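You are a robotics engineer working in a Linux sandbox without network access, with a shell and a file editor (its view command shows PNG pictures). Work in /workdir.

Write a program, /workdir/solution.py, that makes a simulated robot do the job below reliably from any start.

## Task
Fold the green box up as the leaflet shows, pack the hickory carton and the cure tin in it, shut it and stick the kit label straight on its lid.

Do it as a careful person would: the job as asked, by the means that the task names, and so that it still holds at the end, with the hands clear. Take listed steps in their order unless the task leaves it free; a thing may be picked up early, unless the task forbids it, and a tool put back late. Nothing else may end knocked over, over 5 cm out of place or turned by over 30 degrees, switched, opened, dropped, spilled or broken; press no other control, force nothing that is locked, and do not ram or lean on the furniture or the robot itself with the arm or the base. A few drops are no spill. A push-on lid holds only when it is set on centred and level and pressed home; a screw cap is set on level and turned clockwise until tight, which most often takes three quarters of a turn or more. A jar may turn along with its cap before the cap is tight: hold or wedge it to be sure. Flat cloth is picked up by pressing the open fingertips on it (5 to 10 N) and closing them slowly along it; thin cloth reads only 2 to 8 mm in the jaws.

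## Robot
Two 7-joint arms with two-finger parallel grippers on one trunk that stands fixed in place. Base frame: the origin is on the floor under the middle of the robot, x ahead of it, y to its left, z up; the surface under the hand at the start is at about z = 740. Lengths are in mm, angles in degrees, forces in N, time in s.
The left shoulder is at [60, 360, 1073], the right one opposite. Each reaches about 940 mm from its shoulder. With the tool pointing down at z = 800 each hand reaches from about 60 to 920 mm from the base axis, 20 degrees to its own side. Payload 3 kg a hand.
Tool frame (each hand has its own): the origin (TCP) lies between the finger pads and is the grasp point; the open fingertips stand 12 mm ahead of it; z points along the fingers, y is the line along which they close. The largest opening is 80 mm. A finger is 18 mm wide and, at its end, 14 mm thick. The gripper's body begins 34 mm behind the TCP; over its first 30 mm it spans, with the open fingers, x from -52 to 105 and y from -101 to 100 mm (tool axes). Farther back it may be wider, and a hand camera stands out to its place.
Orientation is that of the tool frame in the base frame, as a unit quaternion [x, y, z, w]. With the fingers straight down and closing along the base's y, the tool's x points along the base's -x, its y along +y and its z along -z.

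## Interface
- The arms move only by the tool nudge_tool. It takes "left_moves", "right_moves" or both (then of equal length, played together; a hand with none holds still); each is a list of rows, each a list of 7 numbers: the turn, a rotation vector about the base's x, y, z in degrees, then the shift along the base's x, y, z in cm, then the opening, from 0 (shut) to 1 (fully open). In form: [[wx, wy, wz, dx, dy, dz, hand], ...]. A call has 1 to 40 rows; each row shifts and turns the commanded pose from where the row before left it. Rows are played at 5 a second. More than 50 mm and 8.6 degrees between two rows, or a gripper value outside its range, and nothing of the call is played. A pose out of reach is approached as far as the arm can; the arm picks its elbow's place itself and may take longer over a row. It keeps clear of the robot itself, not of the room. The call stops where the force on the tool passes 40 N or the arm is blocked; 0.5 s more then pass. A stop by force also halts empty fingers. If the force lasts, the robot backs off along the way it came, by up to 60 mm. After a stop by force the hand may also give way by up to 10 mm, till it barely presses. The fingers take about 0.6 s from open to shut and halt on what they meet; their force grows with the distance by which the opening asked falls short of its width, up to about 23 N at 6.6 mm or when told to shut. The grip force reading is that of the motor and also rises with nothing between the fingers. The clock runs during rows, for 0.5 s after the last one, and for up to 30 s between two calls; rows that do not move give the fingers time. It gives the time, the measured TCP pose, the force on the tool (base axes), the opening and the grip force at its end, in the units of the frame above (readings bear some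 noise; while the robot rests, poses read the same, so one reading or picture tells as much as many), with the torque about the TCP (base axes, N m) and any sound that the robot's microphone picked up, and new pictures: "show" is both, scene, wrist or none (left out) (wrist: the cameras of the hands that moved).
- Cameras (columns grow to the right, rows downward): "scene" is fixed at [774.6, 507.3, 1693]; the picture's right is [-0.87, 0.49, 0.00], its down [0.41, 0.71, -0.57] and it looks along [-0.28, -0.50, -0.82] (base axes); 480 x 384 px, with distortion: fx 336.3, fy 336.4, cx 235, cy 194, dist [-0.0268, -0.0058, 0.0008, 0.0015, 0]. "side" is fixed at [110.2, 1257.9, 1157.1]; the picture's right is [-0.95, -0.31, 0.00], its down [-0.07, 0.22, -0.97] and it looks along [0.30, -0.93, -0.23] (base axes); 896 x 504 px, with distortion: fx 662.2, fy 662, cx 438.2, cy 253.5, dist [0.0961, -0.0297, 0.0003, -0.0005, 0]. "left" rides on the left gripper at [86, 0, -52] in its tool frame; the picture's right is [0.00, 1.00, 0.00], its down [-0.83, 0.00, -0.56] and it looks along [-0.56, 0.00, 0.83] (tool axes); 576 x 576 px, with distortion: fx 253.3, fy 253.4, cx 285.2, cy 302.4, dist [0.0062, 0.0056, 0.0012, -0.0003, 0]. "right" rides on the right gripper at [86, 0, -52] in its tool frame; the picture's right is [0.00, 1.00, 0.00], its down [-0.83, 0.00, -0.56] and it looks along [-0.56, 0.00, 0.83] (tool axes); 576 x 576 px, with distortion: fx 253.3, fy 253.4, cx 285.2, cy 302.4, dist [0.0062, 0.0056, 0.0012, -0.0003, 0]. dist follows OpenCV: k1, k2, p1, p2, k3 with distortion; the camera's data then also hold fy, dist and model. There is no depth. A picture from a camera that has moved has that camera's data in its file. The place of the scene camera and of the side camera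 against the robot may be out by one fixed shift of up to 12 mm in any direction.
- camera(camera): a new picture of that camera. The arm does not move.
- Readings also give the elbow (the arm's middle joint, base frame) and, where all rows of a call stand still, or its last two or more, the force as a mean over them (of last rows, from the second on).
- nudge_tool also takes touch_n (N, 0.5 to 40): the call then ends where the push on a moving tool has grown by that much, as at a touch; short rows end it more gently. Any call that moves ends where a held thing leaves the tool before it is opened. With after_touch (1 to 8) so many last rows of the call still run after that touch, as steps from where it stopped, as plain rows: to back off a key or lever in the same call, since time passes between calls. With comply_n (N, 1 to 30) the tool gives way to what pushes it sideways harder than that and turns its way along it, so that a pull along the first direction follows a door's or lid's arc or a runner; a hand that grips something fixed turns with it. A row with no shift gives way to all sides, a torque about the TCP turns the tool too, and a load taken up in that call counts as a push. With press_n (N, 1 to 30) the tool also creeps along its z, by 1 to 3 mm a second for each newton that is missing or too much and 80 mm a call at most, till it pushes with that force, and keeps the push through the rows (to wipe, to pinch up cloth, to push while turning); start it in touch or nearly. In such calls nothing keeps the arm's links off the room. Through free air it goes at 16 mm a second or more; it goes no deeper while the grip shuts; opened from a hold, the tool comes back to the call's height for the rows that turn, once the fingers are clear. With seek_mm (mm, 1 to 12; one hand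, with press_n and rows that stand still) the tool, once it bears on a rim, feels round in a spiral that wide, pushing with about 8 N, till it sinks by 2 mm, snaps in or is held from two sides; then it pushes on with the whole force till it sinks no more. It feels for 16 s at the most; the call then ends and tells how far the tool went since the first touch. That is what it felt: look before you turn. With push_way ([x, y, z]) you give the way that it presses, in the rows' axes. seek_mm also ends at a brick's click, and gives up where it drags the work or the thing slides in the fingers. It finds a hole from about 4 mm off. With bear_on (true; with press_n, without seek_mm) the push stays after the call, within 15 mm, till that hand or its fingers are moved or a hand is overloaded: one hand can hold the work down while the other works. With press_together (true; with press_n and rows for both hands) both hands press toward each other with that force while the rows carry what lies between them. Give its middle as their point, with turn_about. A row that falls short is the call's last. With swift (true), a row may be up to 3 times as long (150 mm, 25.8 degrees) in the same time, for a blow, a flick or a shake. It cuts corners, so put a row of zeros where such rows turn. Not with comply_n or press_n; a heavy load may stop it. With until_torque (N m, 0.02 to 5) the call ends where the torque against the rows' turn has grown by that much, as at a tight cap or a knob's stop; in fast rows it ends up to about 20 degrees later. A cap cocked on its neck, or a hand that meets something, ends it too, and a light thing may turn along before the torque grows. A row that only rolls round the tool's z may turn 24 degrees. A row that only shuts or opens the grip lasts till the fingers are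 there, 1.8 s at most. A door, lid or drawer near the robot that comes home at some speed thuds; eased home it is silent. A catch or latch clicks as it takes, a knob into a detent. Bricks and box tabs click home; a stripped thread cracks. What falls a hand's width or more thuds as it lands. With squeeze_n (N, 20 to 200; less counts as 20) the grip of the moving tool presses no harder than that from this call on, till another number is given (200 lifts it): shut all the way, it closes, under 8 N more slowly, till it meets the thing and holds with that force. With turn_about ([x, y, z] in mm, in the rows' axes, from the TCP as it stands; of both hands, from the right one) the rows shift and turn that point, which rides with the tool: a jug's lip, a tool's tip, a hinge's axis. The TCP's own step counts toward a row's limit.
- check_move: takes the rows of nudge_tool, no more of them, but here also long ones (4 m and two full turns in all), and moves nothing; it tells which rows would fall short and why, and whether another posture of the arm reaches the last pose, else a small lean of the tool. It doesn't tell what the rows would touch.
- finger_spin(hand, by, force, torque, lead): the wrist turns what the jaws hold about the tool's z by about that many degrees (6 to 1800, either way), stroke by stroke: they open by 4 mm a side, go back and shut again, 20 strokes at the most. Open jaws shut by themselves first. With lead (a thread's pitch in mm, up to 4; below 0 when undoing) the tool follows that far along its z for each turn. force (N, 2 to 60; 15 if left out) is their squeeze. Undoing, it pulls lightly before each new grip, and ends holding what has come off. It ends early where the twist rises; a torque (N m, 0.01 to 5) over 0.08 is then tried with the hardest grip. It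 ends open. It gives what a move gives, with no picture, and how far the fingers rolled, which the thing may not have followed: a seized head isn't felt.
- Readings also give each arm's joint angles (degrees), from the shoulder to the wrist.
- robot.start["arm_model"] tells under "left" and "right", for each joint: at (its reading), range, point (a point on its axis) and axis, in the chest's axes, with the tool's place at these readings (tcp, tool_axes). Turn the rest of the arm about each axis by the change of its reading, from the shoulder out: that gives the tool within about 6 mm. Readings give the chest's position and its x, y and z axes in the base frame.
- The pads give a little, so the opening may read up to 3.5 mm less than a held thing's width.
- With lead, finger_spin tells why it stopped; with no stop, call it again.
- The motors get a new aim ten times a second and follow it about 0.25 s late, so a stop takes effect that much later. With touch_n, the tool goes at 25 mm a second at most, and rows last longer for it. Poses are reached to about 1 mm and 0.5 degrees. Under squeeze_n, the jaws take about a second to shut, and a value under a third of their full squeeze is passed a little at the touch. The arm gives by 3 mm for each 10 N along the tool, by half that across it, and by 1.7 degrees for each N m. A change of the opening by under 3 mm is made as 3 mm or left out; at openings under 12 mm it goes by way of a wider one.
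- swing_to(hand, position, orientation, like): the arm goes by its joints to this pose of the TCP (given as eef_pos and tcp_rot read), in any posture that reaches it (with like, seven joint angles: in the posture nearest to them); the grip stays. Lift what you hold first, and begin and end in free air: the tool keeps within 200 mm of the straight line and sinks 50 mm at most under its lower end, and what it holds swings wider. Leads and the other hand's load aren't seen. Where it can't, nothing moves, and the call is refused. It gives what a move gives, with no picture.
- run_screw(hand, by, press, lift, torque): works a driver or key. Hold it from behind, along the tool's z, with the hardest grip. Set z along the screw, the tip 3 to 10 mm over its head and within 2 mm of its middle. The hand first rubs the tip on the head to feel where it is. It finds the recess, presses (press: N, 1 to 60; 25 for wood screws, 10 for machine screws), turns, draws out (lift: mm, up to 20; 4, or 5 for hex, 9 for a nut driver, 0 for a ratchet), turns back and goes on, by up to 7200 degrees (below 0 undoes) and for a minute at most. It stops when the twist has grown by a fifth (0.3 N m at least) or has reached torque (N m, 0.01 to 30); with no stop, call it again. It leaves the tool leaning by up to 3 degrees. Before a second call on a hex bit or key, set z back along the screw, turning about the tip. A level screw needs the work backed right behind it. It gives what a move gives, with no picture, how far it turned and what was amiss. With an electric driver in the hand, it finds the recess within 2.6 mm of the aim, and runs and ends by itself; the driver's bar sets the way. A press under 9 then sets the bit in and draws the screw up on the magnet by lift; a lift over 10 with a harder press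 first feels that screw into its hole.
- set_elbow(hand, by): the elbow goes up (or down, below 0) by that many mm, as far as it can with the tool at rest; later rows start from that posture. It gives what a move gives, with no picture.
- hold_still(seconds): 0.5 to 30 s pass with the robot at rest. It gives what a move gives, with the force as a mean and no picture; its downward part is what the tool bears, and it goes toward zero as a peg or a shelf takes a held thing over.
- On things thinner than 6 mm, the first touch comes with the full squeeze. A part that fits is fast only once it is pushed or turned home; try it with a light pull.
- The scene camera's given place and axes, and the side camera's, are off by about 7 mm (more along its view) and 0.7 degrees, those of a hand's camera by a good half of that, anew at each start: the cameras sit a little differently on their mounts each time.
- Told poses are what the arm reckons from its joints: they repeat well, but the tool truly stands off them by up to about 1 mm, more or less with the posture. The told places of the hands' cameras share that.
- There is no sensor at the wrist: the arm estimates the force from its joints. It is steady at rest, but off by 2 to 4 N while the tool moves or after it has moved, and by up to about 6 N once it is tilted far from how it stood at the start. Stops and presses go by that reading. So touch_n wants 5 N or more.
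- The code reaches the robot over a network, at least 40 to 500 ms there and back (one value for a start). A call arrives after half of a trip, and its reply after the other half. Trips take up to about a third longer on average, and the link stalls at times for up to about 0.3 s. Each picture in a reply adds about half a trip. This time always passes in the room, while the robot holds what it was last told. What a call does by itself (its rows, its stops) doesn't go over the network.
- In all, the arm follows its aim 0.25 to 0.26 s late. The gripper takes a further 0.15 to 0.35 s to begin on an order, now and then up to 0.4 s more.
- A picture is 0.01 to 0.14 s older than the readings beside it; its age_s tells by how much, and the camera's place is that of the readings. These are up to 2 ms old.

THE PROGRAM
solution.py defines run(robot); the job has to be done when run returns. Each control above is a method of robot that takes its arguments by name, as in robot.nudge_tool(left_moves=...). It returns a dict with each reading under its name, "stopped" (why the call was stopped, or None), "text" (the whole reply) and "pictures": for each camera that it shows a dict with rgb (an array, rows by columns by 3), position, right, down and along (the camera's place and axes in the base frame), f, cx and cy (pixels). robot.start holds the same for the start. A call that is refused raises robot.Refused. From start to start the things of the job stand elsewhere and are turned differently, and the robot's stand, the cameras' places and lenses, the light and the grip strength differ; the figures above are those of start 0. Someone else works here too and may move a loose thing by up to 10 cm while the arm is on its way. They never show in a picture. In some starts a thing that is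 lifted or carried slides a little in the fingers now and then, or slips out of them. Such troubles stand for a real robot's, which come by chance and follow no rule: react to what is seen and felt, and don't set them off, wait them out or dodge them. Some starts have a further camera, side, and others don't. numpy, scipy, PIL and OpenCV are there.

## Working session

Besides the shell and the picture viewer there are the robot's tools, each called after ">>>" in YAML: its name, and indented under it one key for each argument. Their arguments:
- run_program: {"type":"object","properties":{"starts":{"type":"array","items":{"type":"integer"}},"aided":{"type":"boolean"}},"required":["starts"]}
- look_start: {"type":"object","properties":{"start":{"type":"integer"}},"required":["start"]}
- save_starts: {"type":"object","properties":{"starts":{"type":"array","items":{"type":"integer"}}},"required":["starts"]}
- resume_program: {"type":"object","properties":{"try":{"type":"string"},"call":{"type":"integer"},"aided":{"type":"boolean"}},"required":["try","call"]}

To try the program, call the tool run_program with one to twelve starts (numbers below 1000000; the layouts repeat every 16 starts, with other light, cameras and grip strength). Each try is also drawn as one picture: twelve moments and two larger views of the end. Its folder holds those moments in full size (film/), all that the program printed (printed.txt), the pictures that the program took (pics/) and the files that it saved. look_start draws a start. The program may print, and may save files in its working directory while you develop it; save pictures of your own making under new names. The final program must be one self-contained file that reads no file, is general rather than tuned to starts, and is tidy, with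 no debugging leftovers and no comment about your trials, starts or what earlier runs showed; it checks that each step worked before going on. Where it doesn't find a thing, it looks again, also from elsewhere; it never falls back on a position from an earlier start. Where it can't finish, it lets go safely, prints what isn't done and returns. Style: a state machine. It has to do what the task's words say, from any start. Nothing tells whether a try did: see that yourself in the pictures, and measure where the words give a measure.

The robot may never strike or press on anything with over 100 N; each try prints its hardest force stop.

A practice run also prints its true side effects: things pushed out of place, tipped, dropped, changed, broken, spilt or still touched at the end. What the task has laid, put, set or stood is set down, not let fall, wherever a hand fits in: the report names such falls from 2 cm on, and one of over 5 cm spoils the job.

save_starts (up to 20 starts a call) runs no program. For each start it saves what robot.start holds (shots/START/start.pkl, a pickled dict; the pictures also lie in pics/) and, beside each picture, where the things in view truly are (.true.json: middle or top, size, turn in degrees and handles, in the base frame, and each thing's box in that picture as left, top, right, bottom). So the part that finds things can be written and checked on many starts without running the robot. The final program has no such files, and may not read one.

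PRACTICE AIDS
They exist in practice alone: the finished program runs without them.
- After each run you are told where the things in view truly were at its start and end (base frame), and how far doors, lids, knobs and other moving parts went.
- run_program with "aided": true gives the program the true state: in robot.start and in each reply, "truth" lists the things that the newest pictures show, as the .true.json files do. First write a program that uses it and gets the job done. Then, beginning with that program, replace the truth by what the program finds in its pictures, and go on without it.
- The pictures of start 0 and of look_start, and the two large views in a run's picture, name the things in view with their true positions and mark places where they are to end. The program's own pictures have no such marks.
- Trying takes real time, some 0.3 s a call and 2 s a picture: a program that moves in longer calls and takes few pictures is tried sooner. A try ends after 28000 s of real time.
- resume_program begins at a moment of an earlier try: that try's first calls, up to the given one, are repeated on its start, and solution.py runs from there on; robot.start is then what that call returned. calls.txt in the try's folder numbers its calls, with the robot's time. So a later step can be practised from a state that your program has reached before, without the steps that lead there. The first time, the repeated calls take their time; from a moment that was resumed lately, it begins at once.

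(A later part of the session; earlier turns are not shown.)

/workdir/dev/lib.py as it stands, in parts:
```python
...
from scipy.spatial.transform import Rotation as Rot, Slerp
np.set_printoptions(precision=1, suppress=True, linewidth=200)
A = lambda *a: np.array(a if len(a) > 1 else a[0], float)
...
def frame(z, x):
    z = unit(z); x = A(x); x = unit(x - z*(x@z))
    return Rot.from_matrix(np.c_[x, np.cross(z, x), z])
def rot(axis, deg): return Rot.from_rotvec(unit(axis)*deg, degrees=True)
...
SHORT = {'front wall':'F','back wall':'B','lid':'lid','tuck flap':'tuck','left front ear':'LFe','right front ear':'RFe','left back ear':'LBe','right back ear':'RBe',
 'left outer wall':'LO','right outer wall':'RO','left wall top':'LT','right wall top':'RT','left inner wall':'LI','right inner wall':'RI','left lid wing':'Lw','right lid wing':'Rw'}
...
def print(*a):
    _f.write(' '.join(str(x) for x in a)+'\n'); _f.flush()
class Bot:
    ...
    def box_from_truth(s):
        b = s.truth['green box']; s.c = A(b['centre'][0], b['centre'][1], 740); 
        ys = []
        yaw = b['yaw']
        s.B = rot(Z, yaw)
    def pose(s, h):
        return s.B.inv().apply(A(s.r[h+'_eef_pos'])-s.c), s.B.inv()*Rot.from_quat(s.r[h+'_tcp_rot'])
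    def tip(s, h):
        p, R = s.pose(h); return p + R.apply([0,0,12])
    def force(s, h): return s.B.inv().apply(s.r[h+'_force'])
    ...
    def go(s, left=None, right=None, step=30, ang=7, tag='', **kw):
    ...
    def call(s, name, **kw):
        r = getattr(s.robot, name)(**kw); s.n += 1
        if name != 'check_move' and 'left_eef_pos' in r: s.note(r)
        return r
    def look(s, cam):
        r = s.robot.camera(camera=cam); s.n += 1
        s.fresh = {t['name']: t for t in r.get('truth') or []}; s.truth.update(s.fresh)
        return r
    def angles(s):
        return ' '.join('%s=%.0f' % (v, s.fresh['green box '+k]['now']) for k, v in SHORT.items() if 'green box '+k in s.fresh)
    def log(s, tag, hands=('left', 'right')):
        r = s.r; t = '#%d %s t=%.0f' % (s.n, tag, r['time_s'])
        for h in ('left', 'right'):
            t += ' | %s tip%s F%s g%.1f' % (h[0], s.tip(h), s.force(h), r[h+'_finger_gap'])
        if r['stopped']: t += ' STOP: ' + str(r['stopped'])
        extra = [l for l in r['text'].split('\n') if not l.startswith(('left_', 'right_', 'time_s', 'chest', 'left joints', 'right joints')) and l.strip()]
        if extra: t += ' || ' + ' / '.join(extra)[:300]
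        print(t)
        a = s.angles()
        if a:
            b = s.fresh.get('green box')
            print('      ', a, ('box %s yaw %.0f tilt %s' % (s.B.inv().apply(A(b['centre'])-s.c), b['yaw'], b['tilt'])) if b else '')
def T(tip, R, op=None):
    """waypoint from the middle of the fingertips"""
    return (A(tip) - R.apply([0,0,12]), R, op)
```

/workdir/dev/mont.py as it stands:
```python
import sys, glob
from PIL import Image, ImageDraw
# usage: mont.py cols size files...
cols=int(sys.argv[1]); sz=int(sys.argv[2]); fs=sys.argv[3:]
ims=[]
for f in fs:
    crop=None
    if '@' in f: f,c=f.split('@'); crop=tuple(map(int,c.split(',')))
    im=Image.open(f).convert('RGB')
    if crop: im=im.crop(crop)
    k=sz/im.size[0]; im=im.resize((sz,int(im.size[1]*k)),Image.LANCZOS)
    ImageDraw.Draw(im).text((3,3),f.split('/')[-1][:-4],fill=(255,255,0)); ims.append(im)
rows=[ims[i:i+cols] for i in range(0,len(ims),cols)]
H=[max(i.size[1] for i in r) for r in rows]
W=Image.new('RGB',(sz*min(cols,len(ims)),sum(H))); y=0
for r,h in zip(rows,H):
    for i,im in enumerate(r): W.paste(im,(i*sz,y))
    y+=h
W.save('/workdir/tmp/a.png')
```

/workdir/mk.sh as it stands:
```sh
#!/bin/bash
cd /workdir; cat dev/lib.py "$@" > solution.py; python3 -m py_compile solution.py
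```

```bash
cd /workdir; cat > last.sh <<'EOF'
#!/bin/bash
ls -d /workdir/runs/* | sort -V | tail -1
EOF
chmod +x last.sh; R=$(./last.sh); cat $R/log.txt;  python3 dev/mont.py 3 500 $(ls $R/pics/*_right.png | tail -5) $(ls $R/pics/*_side.png | tail -1)
```

```text
#1  t=3 | l tip[-68.7  20.  120.5] F[-0.9 -0.7  1.6] g0.0 | r tip[  70.3 -155.1  119.4] F[0.7 0.3 1.4] g0.0
       F=0 B=-0 LFe=-0 RFe=-0 LBe=0 LO=0 RO=0 LT=0 RT=0 LI=0 Lw=0 box [0. 0. 1.] yaw -87 tilt 0
#2  t=5 | l tip[-70.5  20.3  14.8] F[-1.4  0.3  0.8] g0.0 | r tip[  70.3 -155.1   14.2] F[ 1.2 -0.2  1.1] g0.0
       F=0 B=-0 LFe=-0 RFe=-0 LBe=0 LO=0 RO=0 LT=0 RT=0 LI=0 Lw=0 box [0. 0. 1.] yaw -87 tilt 0
#3 touch table t=8 | l tip[-70.4  20.1  14.8] F[-1.8  0.1  0.3] g0.0 | r tip[  69.9 -154.7    0.4] F[ 1.3 -0.2  1.6] g0.0 STOP: stopped in row 10 (right hand): the force on the tool changed by as much as was asked; the commanded pose now lies on the row's line, as far along as the tool got || stopped in row 10 (right hand): the force on the tool changed by as much as was asked; the commanded pose now lies on the row's line, as far along as the tool got
       F=0 B=-0 LFe=-0 RFe=-0 LBe=0 LO=0 RO=0 LT=0 RT=0 LI=0 Lw=0 box [0. 0. 1.] yaw -87 tilt 0
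#4 still t=8 | l tip[-70.4  20.2  14.8] F[-1.6  0.2  0.2] g0.0 | r tip[  69.9 -154.7    0.4] F[0.9 0.2 0.9] g0.0
       F=0 B=-0 LFe=-0 RFe=-0 LBe=0 LO=0 RO=0 LT=0 RT=0 LI=0 Lw=0 box [0. 0. 1.] yaw -87 tilt 0
#5 up t=9 | l tip[-70.4  20.3  14.7] F[-1.5  0.2  0.2] g0.0 | r tip[  70.2 -154.3    2.9] F[ 1.4  0.2 -0.5] g0.0
       F=0 B=-0 LFe=-0 RFe=-0 LBe=0 LO=0 RO=0 LT=0 RT=0 LI=0 Lw=0 box [0. 0. 1.] yaw -87 tilt 0
#6 touch card t=11 | l tip[-70.7  19.7   5.1] F[-0.9 -0.7  0.8] g0.0 | r tip[  69.9 -154.5    2.9] F[ 1.4  0.1 -0.1] g0.0 STOP: stopped in row 8 (left hand): the force on the tool changed by as much as was asked; the commanded pose now lies on the row's line, as far along as the tool got || stopped in row 8 (left hand): the force on the tool changed by as much as was asked; the commanded pose now lies on the row's line, as far along as the tool got
       F=0 B=-0 LFe=0 RFe=0 LBe=0 LO=0 RO=0 LT=-0 RT=0 LI=-0 Lw=0 box [0. 0. 1.] yaw -87 tilt 0
#7 bear t=13 | l tip[-70.2  20.8   5. ] F[-4.4 -3.4 13.3] g0.0 | r tip[  69.9 -154.7    3. ] F[ 1.4  0.2 -0.2] g0.0
       F=0 B=0 LFe=0 RFe=0 LBe=0 LO=0 RO=0 LT=-0 RT=-0 LI=-0 Lw=0 box [0.1 1.  1. ] yaw -87 tilt 0
#8 down t=14 | l tip[-70.2  20.8   5. ] F[-3.8 -4.  15.5] g0.0 | r tip[  69.7 -155.2    0.9] F[ 1.3 -0.4  0.3] g0.0
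       F=0 B=0 LFe=0 RFe=0 LBe=0 LO=0 RO=0 LT=-0 RT=-0 LI=-0 Lw=0 box [0.1 1.  1. ] yaw -87 tilt 0
#9 touch edge t=17 | l tip[-70.   21.3   5. ] F[-3.9 -2.6 14.8] g0.0 | r tip[  71.3 -142.     1.1] F[ 1.7 -0.6  0.3] g0.0 STOP: stopped in row 16 (right hand): the force on the tool changed by as much as was asked; the commanded pose now lies on the row's line, as far along as the tool got || stopped in row 16 (right hand): the force on the tool changed by as much as was asked; the commanded pose now lies on the row's line, as far along as the tool got
       F=0 B=0 LFe=0 RFe=0 LBe=0 LO=0 RO=0 LT=-0 RT=0 LI=-0 Lw=0 box [1.1 1.9 1. ] yaw -86 tilt 0
#10 lift t=19 | l tip[-69.5  21.8   5. ] F[-3.2 -1.1 14. ] g0.0 | r tip[  72.3 -139.6    4.7] F[ 4.7 -3.3 -0.8] g0.0
       F=3 B=0 LFe=0 RFe=0 LBe=0 LO=0 RO=0 LT=-0 RT=0 LI=-0 Lw=0 box [1.2 3.9 1. ] yaw -86 tilt 0
#11 lift t=21 | l tip[-69.6  22.7   5. ] F[-3.2  0.3 13.6] g0.0 | r tip[  72.8 -137.2    8.6] F[ 5.  -5.1 -2.2] g0.0
       F=6 B=0 LFe=0 RFe=0 LBe=0 LO=0 RO=0 LT=-0 RT=0 LI=-0 Lw=0 box [1.3 4.9 2. ] yaw -85 tilt 0
#12 lift t=22 | l tip[-69.3  23.1   5. ] F[-2.7  0.3 16. ] g0.0 | r tip[  70.5 -133.6   15.3] F[ 1.5 -0.1  0.4] g0.0
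       F=-0 B=0 LFe=0 RFe=0 LBe=0 LO=0 RO=-0 LT=-0 RT=0 LI=-0 Lw=0 box [1.3 5.9 1. ] yaw -85 tilt 0
#13 lift t=24 | l tip[-69.3  23.1   5. ] F[-2.3  0.7 15.1] g0.0 | r tip[  71.  -124.3   19.9] F[ 1.2 -1.   0.4] g0.0
       F=0 B=0 LFe=0 RFe=0 LBe=0 LO=0 RO=-0 LT=-0 RT=0 LI=-0 Lw=0 box [1.3 5.9 1. ] yaw -85 tilt 0
```

```bash
cd /workdir; python3 - <<'EOF'
s=open('dev/lib.py').read()
s=s.replace("t += ' STOP: ' + str(r['stopped'])","t += ' STOP: ' + str(r['stopped'])[:90]")
s=s.replace("and l.strip()]","and l.strip() and l != r['stopped']]")
s=s.replace("F%s g%.1f' % (h[0], s.tip(h), s.force(h), r[h+'_finger_gap'])","F%s M%s g%.1f' % (h[0], s.tip(h), s.force(h), (s.B.inv().apply(r[h+'_wrist_torque'])*1000).astype(int), r[h+'_finger_gap'])")
s=s.replace("for h in ('left', 'right'):\n            t +=","for h in hands:\n            t +=")
open('dev/lib.py','w').write(s)
EOF
cat > dev/e3.py <<'EOF'
def run(robot):
    b = Bot(robot); b.box_from_truth(); b.B = rot(Z, -86.7)
    RL = frame(-Z + 0.4*X, -X); R0 = frame(-Z, X)
    RR = rot(X, 1.8)*R0
    v0 = -131.6+40-3
    b.go(left=[T((-130,-70,120), RL, 1)], right=[T((40,v0,120), RR, 1)], step=45)
    b.go(right=[T((40,v0,10), RR, 1)], step=45)
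    b.go(right=[T((40,v0,-5), RR, 1)], step=2, touch_n=5, tag='touch')
    dn = [0,0,-1]
    b.go(right=[(None,)]*4, press_n=10, push_way=dn, tag='press')
    b.go(right=[(None,None,74/80)]*4, press_n=10, push_way=dn, tag='close'); b.look('left')
    p, R = b.pose('right')
    sg = np.sign(R.apply(Y)@Y)
    piv = p + R.apply([0, sg*(37+13), 12])
    g = 74
    for k in range(6):
        p, R = b.pose('right')
        Q = rot(X, -5)
        if k in (1,3): g -= 3
        b.go(right=[(piv+Q.apply(p-piv), Q*R, g/80)], ang=2, press_n=10, push_way=dn, tag='roll')
        b.look('left')
    b.go(right=[(None,None,1)]*4, tag='open')
    p, R = b.pose('right')
    b.go(right=[(p+A(0,-20,20),)], tag='away')
    b.look('left')
EOF
./mk.sh dev/e3.py
```

```text
(no output)
```

>>> run_program:
  starts: [1]
  aided: true

```text
start 1: the program ran to its end; ended at 21 s after 21 calls; force stops 0; side effects: none; picture: runs/005_start1/film.png
truly, at the start (base frame, mm): green box middle [488.0, 8.0, 741.0], turned -87.0 degrees; hickory carton middle [673.0, 294.0, 750.0], turned -88.0 degrees; green box inside top [492.0, 8.0, 743.0], turned -87.0 degrees; cure tin middle [503.0, 460.0, 750.0], turned -61.0 degrees; kit label middle [603.0, -306.0, 815.0], turned -118.0 degrees; label feeder middle [626.0, -318.0, 777.0], turned -118.0 degrees; green box left inner wall middle [476.0, 220.0, 741.0], turned to 0.0 degrees (shut 90.0, open 0.0); green box left wall top middle [478.0, 185.0, 741.0], turned to 0.0 degrees (shut 90.0, open 0.0); green box right back ear middle [594.0, -121.0, 741.0], turned to 0.0 degrees (shut 90.0, open 0.0); green box right lid wing middle [693.0, -102.0, 741.0], turned to 0.0 degrees (shut 90.0, open 0.0); green box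 left outer wall middle [480.0, 149.0, 741.0], turned to 0.0 degrees (shut 90.0, open 0.0); green box right inner wall middle [501.0, -204.0, 741.0], turned to 0.0 degrees (shut 90.0, open 0.0); green box right wall top middle [499.0, -169.0, 741.0], turned to 0.0 degrees (shut 90.0, open 0.0); green box left front ear middle [383.0, 137.0, 741.0], turned to -0.0 degrees (shut 90.0, open 0.0); green box right outer wall middle [497.0, -133.0, 741.0], turned to 0.0 degrees (shut 90.0, open 0.0); green box left back ear middle [578.0, 148.0, 741.0], turned to 0.0 degrees (shut 90.0, open 0.0)
truly, at the end (base frame, mm): green box middle [492.0, 9.0, 742.0], turned -87.0 degrees; hickory carton middle [673.0, 294.0, 750.0], turned -88.0 degrees; green box inside top [496.0, 10.0, 743.0], turned -87.0 degrees; cure tin middle [503.0, 460.0, 750.0], turned -61.0 degrees; kit label middle [603.0, -306.0, 815.0], turned -118.0 degrees; green box front wall middle [393.0, 4.0, 742.0], turned to 0.0 degrees (shut 90.0, open 0.0); green box right front ear middle [402.0, -131.0, 742.0], turned to 0.0 degrees (shut 90.0, open 0.0); green box left front ear middle [387.0, 138.0, 742.0], turned to 0.0 degrees (shut 90.0, open 0.0); green box left outer wall middle [484.0, 150.0, 742.0], turned to 0.0 degrees (shut 90.0, open 0.0); green box right outer wall middle [500.0, -131.0, 742.0], turned to 0.0 degrees (shut 90.0, open 0.0); green box left wall top middle [482.0, 186.0, 742.0], turned to -0.0 degrees (shut 90.0, open 0.0); green box left inner wall middle [480.0, 221.0, 742.0], turned to -0.0 degrees (shut 90.0, open 0.0); green box right wall top middle [502.0, -167.0, 742.0], turned to 0.0 degrees (shut 90.0, open 0.0); green box right inner wall middle [504.0, -202.0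, 742.0], turned to -0.0 degrees (shut 90.0, open 0.0); green box left back ear middle [582.0, 150.0, 742.0], turned to 0.0 degrees (shut 90.0, open 0.0); green box back wall middle [591.0, 15.0, 742.0], turned to -0.0 degrees (shut 90.0, open 0.0)
truly, parts that move: green box left inner wall turns from 90 (shut) to 0 (open) degrees: 0 at the start, 0 to 0 on the way, -0 at the end; green box left wall top turns from 90 (shut) to 0 (open) degrees: 0 at the start, 0 to 0 on the way, -0 at the end; green box right back ear turns from 90 (shut) to 0 (open) degrees: 0 at the start, 0 to 0 on the way, 0 at the end; green box right lid wing turns from 90 (shut) to 0 (open) degrees: 0 at the start, 0 to 0 on the way, 0 at the end; green box left outer wall turns from 90 (shut) to 0 (open) degrees: 0 at the start, 0 to 0 on the way, 0 at the end; green box right inner wall turns from 90 (shut) to 0 (open) degrees: 0 at the start, 0 to 0 on the way, -0 at the end; green box right wall top turns from 90 (shut) to 0 (open) degrees: 0 at the start, 0 to 0 on the way, 0 at the end; green box left front ear turns from 90 (shut) to 0 (open) degrees: -0 at the start, -0 to -0 on the way, 0 at the end
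```

```bash
cd /workdir; R=$(./last.sh); cat $R/log.txt;  python3 dev/mont.py 4 400 $(ls $R/pics/*_left.png | tail -8)
```

```text
#1  t=3 | l tip[-129.4  -70.1  119.1] F[-0.5 -0.7  1.9] M[  80 -164 -120] g80.1 | r tip[ 39.3 -95.9 118.9] F[ 0.7 -0.   1.4] M[-173  120 -110] g80.1
       F=0 B=-0 LFe=-0 RFe=-0 LBe=0 LO=0 RO=0 LT=0 RT=0 LI=0 RI=0 box [0. 0. 1.] yaw -87 tilt 0
#2  t=5 | r tip[ 41.  -93.9  10.5] F[ 1.1 -0.3  1.3] M[-27 211 -70] g80.1
       F=0 B=-0 LFe=-0 RFe=-0 LBe=0 LO=0 RO=0 LT=0 RT=0 LI=0 RI=0 box [0. 0. 1.] yaw -87 tilt 0
#3 touch t=7 | r tip[ 40.2 -94.    2. ] F[ 1.7 -1.1  2.7] M[ 30 358  10] g80.1 STOP: stopped in row 6 (right hand): the force on the tool changed by as much as was asked; the 
       F=0 B=-0 LFe=0 RFe=0 LBe=0 LO=-0 RO=-0 LT=-0 RT=-0 LI=-0 RI=-0 box [0. 0. 2.] yaw -87 tilt 0
#4 press t=8 | r tip[ 40.1 -94.    1.9] F[ 3.8 -2.6 10. ] M[-98 376  30] g80.1
       F=0 B=-0 LFe=0 RFe=0 LBe=0 LO=0 RO=0 LT=-0 RT=0 LI=-0 RI=0 box [0. 0. 1.] yaw -87 tilt 0
#5 close t=10 | r tip[ 39.9 -93.3   2. ] F[ 3.9  0.1 11.6] M[ 11 379 -40] g73.8
       F=0 B=-0 LFe=0 RFe=0 LBe=0 LO=0 RO=0 LT=-0 RT=-0 LI=-0 RI=-0 box [0.1 1.  2. ] yaw -87 tilt 0
#7 roll t=11 | r tip[ 40.  -93.3   4.9] F[ 3.7 -0.1  9.2] M[ 306  272 -280] g73.8
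       F=0 B=-0 LFe=0 RFe=0 LBe=0 LO=0 RO=0 LT=-0 RT=-0 LI=-0 RI=-0 box [0.1 1.  2. ] yaw -87 tilt 0
#9 roll t=13 | r tip[ 39.6 -92.    8.4] F[ 2.1 -0.4 13.8] M[ 436  105 -140] g70.7
       F=0 B=-0 LFe=0 RFe=0 RBe=0 LO=0 RO=0 LT=-0 RT=-0 LI=-0 RI=-0 box [0.1 1.  1. ] yaw -87 tilt 0
#11 roll t=14 | r tip[ 39.7 -91.3  12.3] F[ 2.4 -0.6 12.1] M[ 567  287 -260] g70.7
       F=0 B=-0 LFe=0 RFe=0 RBe=0 LO=0 RO=0 LT=-0 RT=-0 LI=-0 RI=-0 box [0.1 1.  1. ] yaw -87 tilt 0
#13 roll t=15 | r tip[ 40.1 -89.5  16. ] F[ 1.1  1.8 12.5] M[ 437  285 -100] g67.5
       F=0 B=0 LFe=0 RFe=0 RBe=0 LO=0 RO=0 LT=-0 RT=-0 LI=-0 RI=-0 box [0. 0. 1.] yaw -87 tilt 0
#15 roll t=16 | r tip[ 39.8 -88.2  19.3] F[ 1.3  2.2 12.4] M[318 312 -40] g67.2
       F=0 B=0 LFe=0 RFe=0 RBe=0 LO=0 RO=0 LT=-0 RT=-0 LI=-0 RI=-0 box [0. 0. 1.] yaw -87 tilt 0
#17 roll t=18 | r tip[ 39.9 -86.1  23.8] F[ 1.6  2.7 12.3] M[ 345  260 -100] g67.2
       F=0 B=0 LFe=0 RFe=0 RBe=0 LO=0 RO=0 LT=-0 RT=-0 LI=-0 RI=-0 box [0. 0. 1.] yaw -87 tilt 0
#19 open t=20 | r tip[ 39.4 -86.1  26.5] F[ 1.5 -0.5  5.7] M[  42  388 -180] g79.4
       F=0 B=0 LFe=0 RFe=0 RBe=0 LO=0 RO=0 LT=-0 RT=0 LI=-0 RI=-0 box [-1.7  5.1  1. ] yaw -87 tilt 0
#20 away t=21 | r tip[  41.3 -110.3   38. ] F[0.6 1.6 0.5] M[-307  218 -140] g80.1
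       F=0 B=-0 LFe=0 RFe=0 LBe=0 LO=0 RO=0 LT=-0 RT=0 LI=-0 RI=-0 box [-0.8  4.1  2. ] yaw -87 tilt 0
```

```bash
cd /workdir; python3 - <<'EOF'
s=open('dev/lib.py').read()
s=s.replace("g%.1f' % (h[0]","g%.1f/%.0f' % (h[0]").replace("r[h+'_finger_gap'])\n        if r['stopped']","r[h+'_finger_gap'], r[h+'_finger_force'])\n        if r['stopped']")
s=s.replace("for k, v in SHORT.items() if 'green box '+k in s.fresh)","for k, v in SHORT.items() if 'green box '+k in s.fresh and abs(s.fresh['green box '+k]['now']) > 0.5) or '-'")
s=s.replace("""        print(t)
        a = s.angles()
        if a:
            b = s.fresh.get('green box')
            print('      ', a, ('box %s yaw %.0f tilt %s' % (s.B.inv().apply(A(b['centre'])-s.c), b['yaw'], b['tilt'])) if b else '')""",
"""        b = s.fresh.get('green box')
        print(t, '##', s.angles(), ('box %s yaw %.0f tilt %s' % (s.B.inv().apply(A(b['centre'])-s.c), b['yaw'], b['tilt'])) if b else '')""")
s=s.replace("np.set_printoptions(precision=1, suppress=True, linewidth=200)","np.set_printoptions(precision=1, suppress=True, linewidth=200, formatter={'float': lambda x: '%.1f' % x, 'int': str})")
open('dev/lib.py','w').write(s)
EOF
cat > dev/e3.py <<'EOF'
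def run(robot):
    b = Bot(robot); b.box_from_truth(); b.B = rot(Z, -86.7)
    RL = frame(-Z + 0.4*X, -X); R0 = frame(-Z, X)
    RR = rot(X, 1.5)*R0
    v0 = -131.6+40-3
    b.go(left=[T((-130,-70,120), RL, 1)], right=[T((40,v0,120), RR, 1)], step=45)
    b.go(right=[T((40,v0,10), RR, 1)], step=45)
    b.go(right=[T((40,v0,-5), RR, 1)], step=2, touch_n=5, tag='touch')
    dn = [0,0,-1]
    b.go(right=[(None,)]*4, press_n=15, push_way=dn, tag='press')
    for g in (75, 70, 65):
        b.go(right=[(None,None,g/80)]*4, press_n=15, push_way=dn, tag='close')
    p, R = b.pose('right')
    sg = np.sign(R.apply(Y)@Y)
    piv = p + R.apply([0, sg*(32+13), 12])
    for k in range(6):
        p, R = b.pose('right')
        Q = rot(X, -3 if k < 3 else -6)
        if k in (1,3): g -= 3.5
        b.go(right=[(piv+Q.apply(p-piv), Q*R, g/80)], ang=1, press_n=15, push_way=dn, tag='roll')
        if k in (0, 2, 5): b.look('left')
    b.go(right=[(None,None,1)]*4, tag='open')
    p, R = b.pose('right')
    b.go(right=[(p+A(0,-20,20),)], tag='away')
EOF
./mk.sh dev/e3.py
```

```text
(no output)
```

>>> run_program:
  starts: [1]
  aided: true

```text
start 1: the program ran to its end; ended at 28 s after 18 calls; force stops 0; side effects: none; picture: runs/006_start1/film.png
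truly, at the start (base frame, mm): green box middle [488.0, 8.0, 741.0], turned -87.0 degrees; hickory carton middle [673.0, 294.0, 750.0], turned -88.0 degrees; green box inside top [492.0, 8.0, 743.0], turned -87.0 degrees; cure tin middle [503.0, 460.0, 750.0], turned -61.0 degrees; kit label middle [603.0, -306.0, 815.0], turned -118.0 degrees; label feeder middle [626.0, -318.0, 777.0], turned -118.0 degrees; green box left inner wall middle [476.0, 220.0, 741.0], turned to 0.0 degrees (shut 90.0, open 0.0); green box left wall top middle [478.0, 185.0, 741.0], turned to 0.0 degrees (shut 90.0, open 0.0); green box right back ear middle [594.0, -121.0, 741.0], turned to 0.0 degrees (shut 90.0, open 0.0); green box right lid wing middle [693.0, -102.0, 741.0], turned to 0.0 degrees (shut 90.0, open 0.0); green box left outer wall middle [480.0, 149.0, 741.0], turned to 0.0 degrees (shut 90.0, open 0.0); green box right inner wall middle [501.0, -204.0, 741.0], turned to 0.0 degrees (shut 90.0, open 0.0); green box right wall top middle [499.0, -169.0, 741.0], turned to 0.0 degrees (shut 90.0, open 0.0); green box left front ear middle [383.0, 137.0, 741.0], turned to -0.0 degrees (shut 90.0, open 0.0); green box right outer wall middle [497.0, -133.0, 741.0], turned to 0.0 degrees (shut 90.0, open 0.0); green box left back ear middle [578.0, 148.0, 741.0], turned to 0.0 degrees (shut 90.0, open 0.0)
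truly, at the end (base frame, mm): green box middle [499.0, 11.0, 742.0], turned -86.0 degrees; hickory carton middle [673.0, 294.0, 750.0], turned -88.0 degrees; green box inside top [503.0, 11.0, 743.0], turned -86.0 degrees; cure tin middle [503.0, 460.0, 750.0], turned -61.0 degrees; kit label middle [603.0, -306.0, 815.0], turned -118.0 degrees; green box front wall middle [401.0, 4.0, 742.0], turned to 0.1 degrees (shut 90.0, open 0.0); green box right front ear middle [410.0, -130.0, 742.0], turned to 0.0 degrees (shut 90.0, open 0.0); green box left front ear middle [393.0, 139.0, 742.0], turned to -0.0 degrees (shut 90.0, open 0.0); green box left outer wall middle [490.0, 151.0, 742.0], turned to 0.0 degrees (shut 90.0, open 0.0); green box right outer wall middle [508.0, -130.0, 742.0], turned to -0.0 degrees (shut 90.0, open 0.0); green box left wall top middle [488.0, 187.0, 742.0], turned to -0.0 degrees (shut 90.0, open 0.0); green box left inner wall middle [486.0, 222.0, 742.0], turned to -0.0 degrees (shut 90.0, open 0.0); green box right wall top middle [510.0, -166.0, 742.0], turned to 0.0 degrees (shut 90.0, open 0.0); green box right inner wall middle [512.0, -201.0, 742.0], turned to 0.0 degrees (shut 90.0, open 0.0); green box left back ear middle [588.0, 151.0, 742.0], turned to 0.0 degrees (shut 90.0, open 0.0); green box back wall middle [598.0, 17.0, 742.0], turned to -0.0 degrees (shut 90.0, open 0.0)
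truly, parts that move: green box left inner wall turns from 90 (shut) to 0 (open) degrees: 0 at the start, 0 to 0 on the way, -0 at the end; green box left wall top turns from 90 (shut) to 0 (open) degrees: 0 at the start, 0 to 0 on the way, -0 at the end; green box right back ear turns from 90 (shut) to 0 (open) degrees: 0 at the start, 0 to 0 on the way, 0 at the end; green box right lid wing turns from 90 (shut) to 0 (open) degrees: 0 at the start, 0 to 0 on the way, 0 at the end; green box left outer wall turns from 90 (shut) to 0 (open) degrees: 0 at the start, 0 to 0 on the way, 0 at the end; green box right inner wall turns from 90 (shut) to 0 (open) degrees: 0 at the start, 0 to 0 on the way, 0 at the end; green box right wall top turns from 90 (shut) to 0 (open) degrees: 0 at the start, 0 to 0 on the way, 0 at the end; green box left front ear turns from 90 (shut) to 0 (open) degrees: -0 at the start, -0 to -0 on the way, -0 at the end
```

```bash
cd /workdir; R=$(./last.sh); cat $R/log.txt;  python3 dev/mont.py 3 500 $(ls $R/pics/*_left.png | tail -3)
```

```text
#1  t=4 | l tip[-129.6 -70.5 119.1] F[-0.2 -0.5 2.1] M[76 -54 -130] g80.1/0 | r tip[40.2 -95.3 119.0] F[0.5 -0.0 1.2] M[-154 99 -140] g80.1/0 ## - box [0.0 0.0 1.0] yaw -87 tilt 0
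#2  t=5 | r tip[39.9 -94.5 10.7] F[1.4 -0.6 1.3] M[-44 273 -20] g80.1/0 ## - box [0.0 0.0 1.0] yaw -87 tilt 0
#3 touch t=7 | r tip[39.8 -94.4 2.3] F[1.5 -0.8 2.4] M[37 298 20] g80.1/0 STOP: stopped in row 6 (right hand): the force on the tool changed by as much as was asked; the  ## - box [0.0 0.0 2.0] yaw -87 tilt 0
#4 press t=8 | r tip[39.7 -94.1 1.9] F[4.4 -3.9 14.9] M[60 176 -30] g79.8/0 ## - box [0.1 1.0 2.0] yaw -87 tilt 0
#5 close t=10 | r tip[39.4 -93.2 2.1] F[4.2 0.5 14.0] M[-62 123 -10] g74.5/0 ## - box [-0.9 1.1 2.0] yaw -87 tilt 0
#6 close t=12 | r tip[39.2 -93.4 2.1] F[5.3 -0.5 16.8] M[-82 134 -50] g70.3/0 ## - box [-0.8 3.1 2.0] yaw -87 tilt 0
#7 close t=13 | r tip[39.1 -93.4 2.0] F[5.0 -1.6 14.5] M[156 281 -100] g65.5/0 ## - box [-0.7 6.0 2.0] yaw -87 tilt 0
#8 roll t=15 | r tip[39.2 -93.3 3.4] F[3.4 -2.9 15.5] M[389 157 -250] g65.1/0 ## - box [-0.7 6.0 2.0] yaw -87 tilt 0
#10 roll t=16 | r tip[39.2 -92.0 5.2] F[2.1 -1.8 14.1] M[517 110 -190] g60.9/0 ## - box [-0.7 5.0 2.0] yaw -87 tilt 0
#11 roll t=17 | r tip[39.2 -91.8 6.9] F[2.6 -1.8 16.5] M[487 122 -180] g60.5/0 ## - box [-0.7 5.0 2.0] yaw -87 tilt 0
#13 roll t=20 | r tip[39.1 -90.2 10.6] F[4.5 1.4 14.8] M[411 186 -160] g57.4/0 ## - box [-0.7 5.0 1.0] yaw -87 tilt 0
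#14 roll t=21 | r tip[39.1 -89.0 14.5] F[0.5 0.3 16.9] M[454 244 -150] g57.0/0 ## - box [-0.7 5.0 1.0] yaw -87 tilt 0
#15 roll t=23 | r tip[39.2 -87.3 19.0] F[2.5 2.0 17.2] M[351 190 -220] g57.0/0 ## - box [-0.7 5.0 1.0] yaw -87 tilt 0
#17 open t=27 | r tip[38.4 -86.7 23.2] F[1.1 -2.0 8.9] M[98 314 -190] g79.1/0 ## - box [-2.2 13.2 1.0] yaw -86 tilt 0
#18 away t=28 | r tip[40.7 -110.5 31.5] F[2.7 0.9 -0.5] M[-245 434 -370] g79.8/0 ## - box [-2.4 11.2 2.0] yaw -86 tilt 0
```

View /workdir/tmp/a.png

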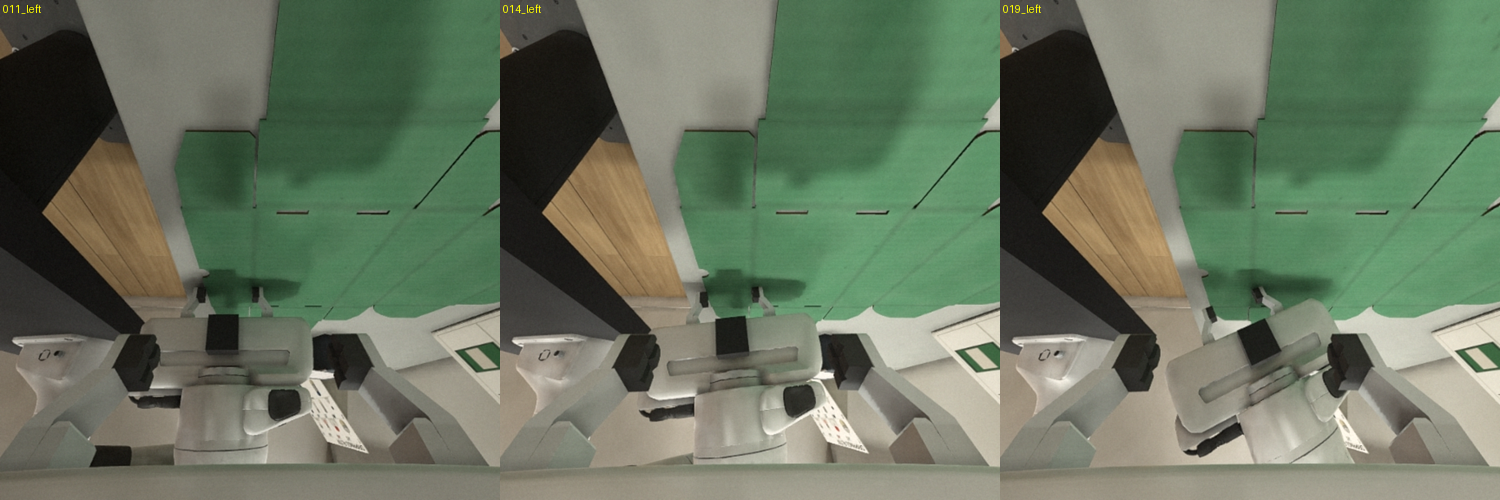

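```bash
cd /workdir; cat > dev/e4.py <<'EOF'
def run(robot):
    b = Bot(robot); b.box_from_truth(); b.B = rot(Z, -86.7)
    RL = frame(-Z, Y); RR = frame(-Z, -Y)
    b.go(left=[T((0,45,120), RL, 1)], right=[T((40,-150,120), RR, 0)], step=45)
    b.go(left=[T((0,45,12), RL, 1)], right=[T((30,-150,12), RR, 0)], step=45)
    b.go(right=[T((30,-150,-5), RR, 0)], step=2, touch_n=5, tag='touch table')
    z0 = b.tip('right')[2]
    b.go(right=[T((30,-150,z0+0.5), RR, 0)], tag='up')
    b.go(left=[T((0,45,-5), RL, 1)], step=2, touch_n=5, tag='touch card')
    b.go(left=[(None,)]*5, press_n=25, bear_on=True, tag='bear')
    b.go(right=[T((30,-130,z0+0.5), RR, 0)], step=1, touch_n=6, tag='touch edge')
    w = [float(x) for x in b.B.apply(Y)]
    b.go(right=[(None,)]*3, press_n=12, push_way=w, tag='press')
    for k in range(8):
        p, R = b.pose('right')
        b.go(right=[(p+A(0,0.4*k,4), RR)], step=1.5, press_n=12, push_way=w, tag='lift')
    b.look('right')
EOF
./mk.sh dev/e4.py
```

```text
(no output)
```

>>> run_program:
  starts: [1]
  aided: true

```text
start 1: the program ran to its end; ended at 24 s after 17 calls; force stops 0; side effects: ck box is still touched; picture: runs/007_start1/film.png
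truly, at the start (base frame, mm): green box middle [488.0, 8.0, 741.0], turned -87.0 degrees; hickory carton middle [673.0, 294.0, 750.0], turned -88.0 degrees; green box inside top [492.0, 8.0, 743.0], turned -87.0 degrees; cure tin middle [503.0, 460.0, 750.0], turned -61.0 degrees; kit label middle [603.0, -306.0, 815.0], turned -118.0 degrees; label feeder middle [626.0, -318.0, 777.0], turned -118.0 degrees; green box left inner wall middle [476.0, 220.0, 741.0], turned to 0.0 degrees (shut 90.0, open 0.0); green box left wall top middle [478.0, 185.0, 741.0], turned to 0.0 degrees (shut 90.0, open 0.0); green box right back ear middle [594.0, -121.0, 741.0], turned to 0.0 degrees (shut 90.0, open 0.0); green box right lid wing middle [693.0, -102.0, 741.0], turned to 0.0 degrees (shut 90.0, open 0.0); green box left outer wall middle [480.0, 149.0, 741.0], turned to 0.0 degrees (shut 90.0, open 0.0); green box right inner wall middle [501.0, -204.0, 741.0], turned to 0.0 degrees (shut 90.0, open 0.0); green box right wall top middle [499.0, -169.0, 741.0], turned to 0.0 degrees (shut 90.0, open 0.0); green box left front ear middle [383.0, 137.0, 741.0], turned to -0.0 degrees (shut 90.0, open 0.0); green box right outer wall middle [497.0, -133.0, 741.0], turned to 0.0 degrees (shut 90.0, open 0.0); green box left back ear middle [578.0, 148.0, 741.0], turned to 0.0 degrees (shut 90.0, open 0.0)
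truly, at the end (base frame, mm): green box middle [489.0, 7.0, 741.0], turned -87.0 degrees; hickory carton middle [673.0, 294.0, 750.0], turned -88.0 degrees; green box inside top [493.0, 8.0, 743.0], turned -87.0 degrees; cure tin middle [503.0, 460.0, 750.0], turned -61.0 degrees; kit label middle [603.0, -306.0, 815.0], turned -118.0 degrees; green box front wall middle [391.0, 2.0, 742.0], turned to -0.0 degrees (shut 90.0, open 0.0); green box back wall middle [588.0, 13.0, 741.0], turned to 0.0 degrees (shut 90.0, open 0.0); green box right front ear middle [399.0, -133.0, 742.0], turned to 0.0 degrees (shut 90.0, open 0.0); green box left back ear middle [579.0, 148.0, 742.0], turned to 0.0 degrees (shut 90.0, open 0.0); green box right back ear middle [595.0, -122.0, 742.0], turned to 0.0 degrees (shut 90.0, open 0.0); green box left outer wall middle [481.0, 148.0, 742.0], turned to 0.0 degrees (shut 90.0, open 0.0); green box right outer wall middle [497.0, -133.0, 741.0], turned to 0.0 degrees (shut 90.0, open 0.0); green box lid middle [685.0, 19.0, 741.0], turned to -0.0 degrees (shut 90.0, open 0.0); green box left front ear middle [384.0, 137.0, 742.0], turned to 0.0 degrees (shut 90.0, open 0.0); green box left wall top middle [479.0, 184.0, 742.0], turned to -0.0 degrees (shut 90.0, open 0.0); green box right wall top middle [499.0, -169.0, 742.0], turned to -0.0 degrees (shut 90.0, open 0.0)
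truly, parts that move: green box left inner wall turns from 90 (shut) to 0 (open) degrees: 0 at the start, 0 to 0 on the way, 0 at the end; green box left wall top turns from 90 (shut) to 0 (open) degrees: 0 at the start, 0 to 0 on the way, -0 at the end; green box right back ear turns from 90 (shut) to 0 (open) degrees: 0 at the start, 0 to 0 on the way, 0 at the end; green box right lid wing turns from 90 (shut) to 0 (open) degrees: 0 at the start, 0 to 0 on the way, 0 at the end; green box left outer wall turns from 90 (shut) to 0 (open) degrees: 0 at the start, 0 to 0 on the way, 0 at the end; green box right inner wall turns from 90 (shut) to 0 (open) degrees: 0 at the start, 0 to 0 on the way, 0 at the end; green box right wall top turns from 90 (shut) to 0 (open) degrees: 0 at the start, 0 to 0 on the way, -0 at the end; green box left front ear turns from 90 (shut) to 0 (open) degrees: -0 at the start, -0 to -0 on the way, 0 at the end
```

```bash
cd /workdir; R=$(./last.sh); cat $R/log.txt
```

```text
#1  t=6 | l tip[-0.3 44.5 121.1] F[-1.3 -0.0 0.9] M[30 -332 -70] g80.1/0 | r tip[41.2 -149.4 119.2] F[1.6 -0.9 1.4] M[46 287 10] g0.0/34 ## - box [0.0 0.0 1.0] yaw -87 tilt 0
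#2  t=8 | l tip[-0.2 45.0 12.0] F[0.4 0.7 1.2] M[-70 -176 -60] g80.1/0 | r tip[30.5 -150.3 11.2] F[0.9 0.0 0.5] M[38 148 -50] g0.0/34 ## - box [0.0 0.0 1.0] yaw -87 tilt 0
#3 touch table t=10 | r tip[28.8 -149.9 0.3] F[0.6 -0.0 1.1] M[-143 118 -150] g0.0/34 STOP: stopped in row 9 (right hand): the force on the tool changed by as much as was asked; the  ## - box [0.0 0.0 1.0] yaw -87 tilt 0
#4 up t=11 | r tip[30.4 -149.8 0.8] F[0.7 -0.2 0.7] M[-102 126 -200] g0.0/34 ## - box [0.0 0.0 1.0] yaw -87 tilt 0
#5 touch card t=12 | l tip[-0.2 44.4 3.5] F[0.3 1.2 3.8] M[84 -265 160] g80.1/0 STOP: stopped in row 6 (left hand): the force on the tool changed by as much as was asked; the c ## - box [0.1 1.0 1.0] yaw -87 tilt 0
#6 bear t=14 | l tip[0.4 45.0 3.3] F[-6.0 -5.7 26.0] M[-142 -212 160] g80.1/0 ## - box [0.1 1.0 1.0] yaw -87 tilt 0
#7 touch edge t=16 | r tip[29.9 -143.0 0.5] F[1.3 -1.7 1.2] M[34 78 -110] g0.0/34 STOP: stopped in row 9 (right hand): the force on the tool changed by as much as was asked; the  ## - box [0.1 1.0 1.0] yaw -87 tilt 0
#8 press t=17 | r tip[30.5 -141.1 0.8] F[0.9 -1.5 0.5] M[-64 93 -120] g0.0/34 || right hand out of reach, approached as far as the arm can: row 1 (row 1: the arm would meet the robot's body; short by 0.0 mm and 0.0 degrees) ## - box [0.1 1.0 1.0] yaw -87 tilt 0
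#9 lift t=18 | r tip[30.8 -140.1 1.1] F[1.2 -1.5 0.4] M[-23 121 -90] g0.0/34 || right hand out of reach, approached as far as the arm can: row 1 (row 1: the arm would meet the robot's body; short by 1.0 mm and 0.0 degrees) ## - box [0.1 1.0 1.0] yaw -87 tilt 0
#10 lift t=19 | r tip[30.4 -139.0 1.1] F[1.5 -1.4 0.3] M[-24 91 -100] g0.0/34 || right hand out of reach, approached as far as the arm can: row 1 (row 1: the arm would meet the robot's body; short by 1.0 mm and 0.0 degrees) ## - box [0.1 1.0 1.0] yaw -87 tilt 0
#11 lift t=20 | r tip[30.4 -139.0 1.1] F[1.5 -1.4 0.4] M[-14 100 -100] g0.0/34 || right hand out of reach, approached as far as the arm can: row 1 (row 1: the arm would meet the robot's body; short by 1.0 mm and 0.0 degrees) ## - box [1.1 0.9 1.0] yaw -87 tilt 0
#12 lift t=20 | r tip[30.4 -139.0 1.1] F[1.4 -1.3 0.3] M[-24 91 -100] g0.0/34 || right hand out of reach, approached as far as the arm can: row 1 (row 1: the arm would meet the robot's body; short by 1.0 mm and 0.0 degrees) ## - box [1.1 0.9 1.0] yaw -87 tilt 0
#13 lift t=21 | r tip[30.4 -139.0 1.1] F[1.4 -1.4 0.3] M[-14 91 -100] g0.0/34 || right hand out of reach, approached as far as the arm can: row 1 (row 1: the arm would meet the robot's body; short by 1.0 mm and 0.0 degrees) ## - box [1.1 0.9 1.0] yaw -87 tilt 0
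#14 lift t=22 | r tip[30.4 -139.0 1.1] F[1.6 -1.5 0.4] M[-3 110 -100] g0.0/34 || right hand out of reach, approached as far as the arm can: row 1 (row 1: the arm would meet the robot's body; short by 1.0 mm and 0.0 degrees) ## - box [1.1 0.9 1.0] yaw -87 tilt 0
#15 lift t=23 | r tip[30.4 -139.0 1.1] F[1.5 -1.3 0.5] M[-14 100 -100] g0.0/34 || right hand out of reach, approached as far as the arm can: row 1 (row 1: the arm would meet the robot's body; short by 1.0 mm and 0.0 degrees) ## - box [1.1 0.9 1.0] yaw -87 tilt 0
#16 lift t=23 | r tip[30.4 -139.0 1.1] F[1.6 -1.3 0.4] M[-14 100 -100] g0.0/34 || right hand out of reach, approached as far as the arm can: row 1 (row 1: the arm would meet the robot's body; short by 1.0 mm and 0.0 degrees) ## - box [1.1 0.9 1.0] yaw -87 tilt 0
```

```bash
cd /workdir; R=$(./last.sh); ls $R/film; python3 dev/mont.py 3 560 $R/film/11* $(ls $R/pics/*_right.png | tail -1) $R/pics/000_side.png
```

```text
00_0s.png
01_0s.png
02_6s.png
03_6s.png
04_12s.png
05_12s.png
06_18s.png
07_18s.png
08_23s.png
09_23s.png
10_24s.png
11_24s.png
```

View /workdir/tmp/a.png

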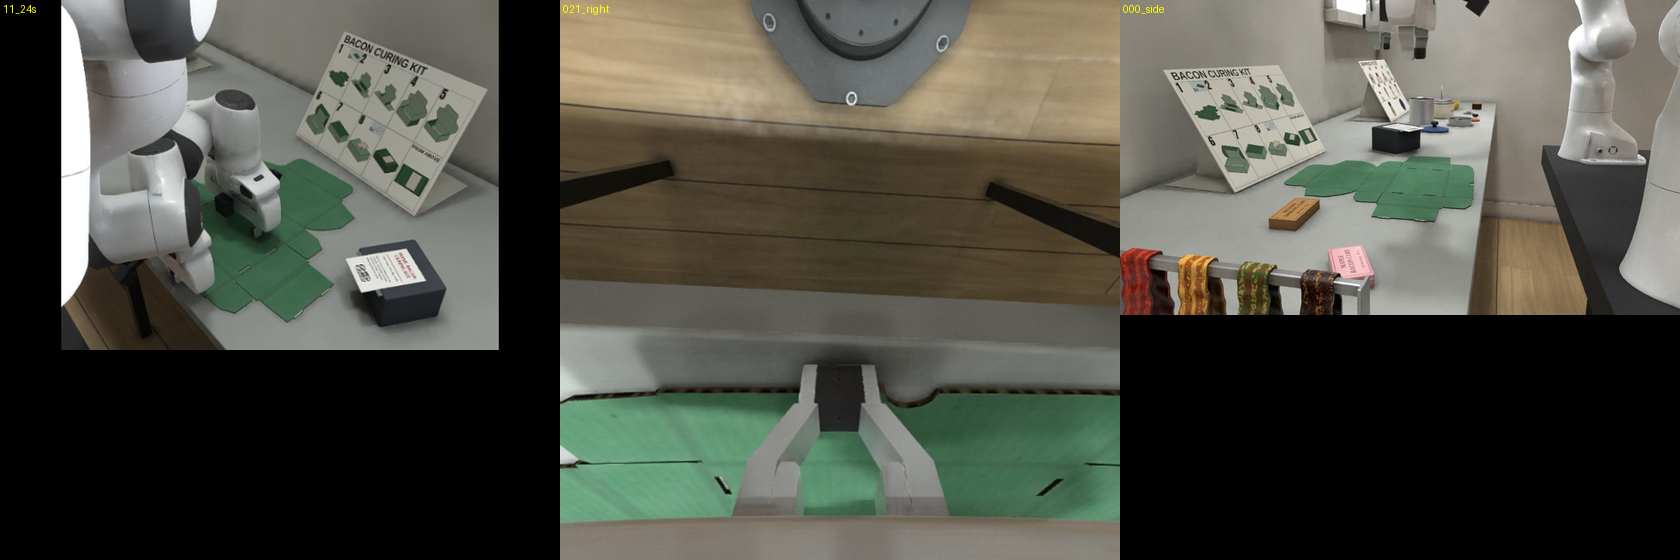

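```bash
cd /workdir; cat > dev/e5.py <<'EOF'
def run(robot):
    b = Bot(robot); b.c = A(488,8,740); b.B = rot(Z, -86.7)
    print(b.r['text'])
    for rows in ([[0,0,0,0.5,0,0,0]], [[0,0,0,-0.5,0,0,0]], [[0,0,0,0,0.5,0,0]], [[0,0,0,0,-0.5,0,0]], [[0,0,0,0,0,0.5,0]], [[0,0,0,0,0,5,0]]):
        print(rows, b.call('check_move', right_moves=rows)['text'])
    b.look('side'); b.look('scene'); b.look('left')
EOF
./mk.sh dev/e5.py
```

```text
(no output)
```

>>> resume_program:
  try: "007_start1"
  call: 8
  aided: true

```text
start 1: the program ran to its end; ended at 18 s after 9 calls; force stops 0; side effects: ck box is still touched; picture: runs/008_start1/film.png
truly, at the start (base frame, mm): green box middle [488.0, 8.0, 741.0], turned -87.0 degrees; hickory carton middle [673.0, 294.0, 750.0], turned -88.0 degrees; green box inside top [492.0, 8.0, 743.0], turned -87.0 degrees; cure tin middle [503.0, 460.0, 750.0], turned -61.0 degrees; kit label middle [603.0, -306.0, 815.0], turned -118.0 degrees; label feeder middle [626.0, -318.0, 777.0], turned -118.0 degrees; green box left inner wall middle [476.0, 220.0, 741.0], turned to 0.0 degrees (shut 90.0, open 0.0); green box left wall top middle [478.0, 185.0, 741.0], turned to 0.0 degrees (shut 90.0, open 0.0); green box right back ear middle [594.0, -121.0, 741.0], turned to 0.0 degrees (shut 90.0, open 0.0); green box right lid wing middle [693.0, -102.0, 741.0], turned to 0.0 degrees (shut 90.0, open 0.0); green box left outer wall middle [480.0, 149.0, 741.0], turned to 0.0 degrees (shut 90.0, open 0.0); green box right inner wall middle [501.0, -204.0, 741.0], turned to 0.0 degrees (shut 90.0, open 0.0); green box right wall top middle [499.0, -169.0, 741.0], turned to 0.0 degrees (shut 90.0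, open 0.0); green box left front ear middle [383.0, 137.0, 741.0], turned to -0.0 degrees (shut 90.0, open 0.0); green box right outer wall middle [497.0, -133.0, 741.0], turned to 0.0 degrees (shut 90.0, open 0.0); green box left back ear middle [578.0, 148.0, 741.0], turned to 0.0 degrees (shut 90.0, open 0.0)
truly, at the end (base frame, mm): green box middle [489.0, 8.0, 741.0], turned -87.0 degrees; hickory carton middle [673.0, 294.0, 750.0], turned -88.0 degrees; green box inside top [493.0, 8.0, 743.0], turned -87.0 degrees; cure tin middle [503.0, 460.0, 750.0], turned -61.0 degrees; kit label middle [603.0, -306.0, 815.0], turned -118.0 degrees; green box front wall middle [391.0, 2.0, 742.0], turned to 0.0 degrees (shut 90.0, open 0.0); green box back wall middle [588.0, 13.0, 741.0], turned to 0.0 degrees (shut 90.0, open 0.0); green box right front ear middle [399.0, -133.0, 742.0], turned to 0.0 degrees (shut 90.0, open 0.0); green box left back ear middle [579.0, 148.0, 742.0], turned to 0.0 degrees (shut 90.0, open 0.0); green box right back ear middle [594.0, -122.0, 742.0], turned to 0.0 degrees (shut 90.0, open 0.0); green box left outer wall middle [481.0, 148.0, 742.0], turned to 0.0 degrees (shut 90.0, open 0.0); green box right outer wall middle [497.0, -133.0, 741.0], turned to 0.0 degrees (shut 90.0, open 0.0); green box lid middle [685.0, 19.0, 741.0], turned to -0.0 degrees (shut 90.0, open 0.0); green box left front ear middle [384.0, 137.0, 742.0], turned to 0.0 degrees (shut 90.0, open 0.0); green box left wall top middle [479.0, 184.0, 742.0], turned to -0.0 degrees (shut 90.0, open 0.0); green box right wall top middle [499.0, -169.0, 742.0], turned to -0.0 degrees (shut 90.0, open 0.0)
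truly, parts that move: green box left inner wall turns from 90 (shut) to 0 (open) degrees: 0 at the start, 0 to 0 on the way, 0 at the end; green box left wall top turns from 90 (shut) to 0 (open) degrees: 0 at the start, 0 to 0 on the way, -0 at the end; green box right back ear turns from 90 (shut) to 0 (open) degrees: 0 at the start, 0 to 0 on the way, 0 at the end; green box right lid wing turns from 90 (shut) to 0 (open) degrees: 0 at the start, 0 to 0 on the way, 0 at the end; green box left outer wall turns from 90 (shut) to 0 (open) degrees: 0 at the start, 0 to 0 on the way, 0 at the end; green box right inner wall turns from 90 (shut) to 0 (open) degrees: 0 at the start, 0 to 0 on the way, 0 at the end; green box right wall top turns from 90 (shut) to 0 (open) degrees: 0 at the start, 0 to 0 on the way, -0 at the end; green box left front ear turns from 90 (shut) to 0 (open) degrees: -0 at the start, -0 to -0 on the way, 0 at the end
```

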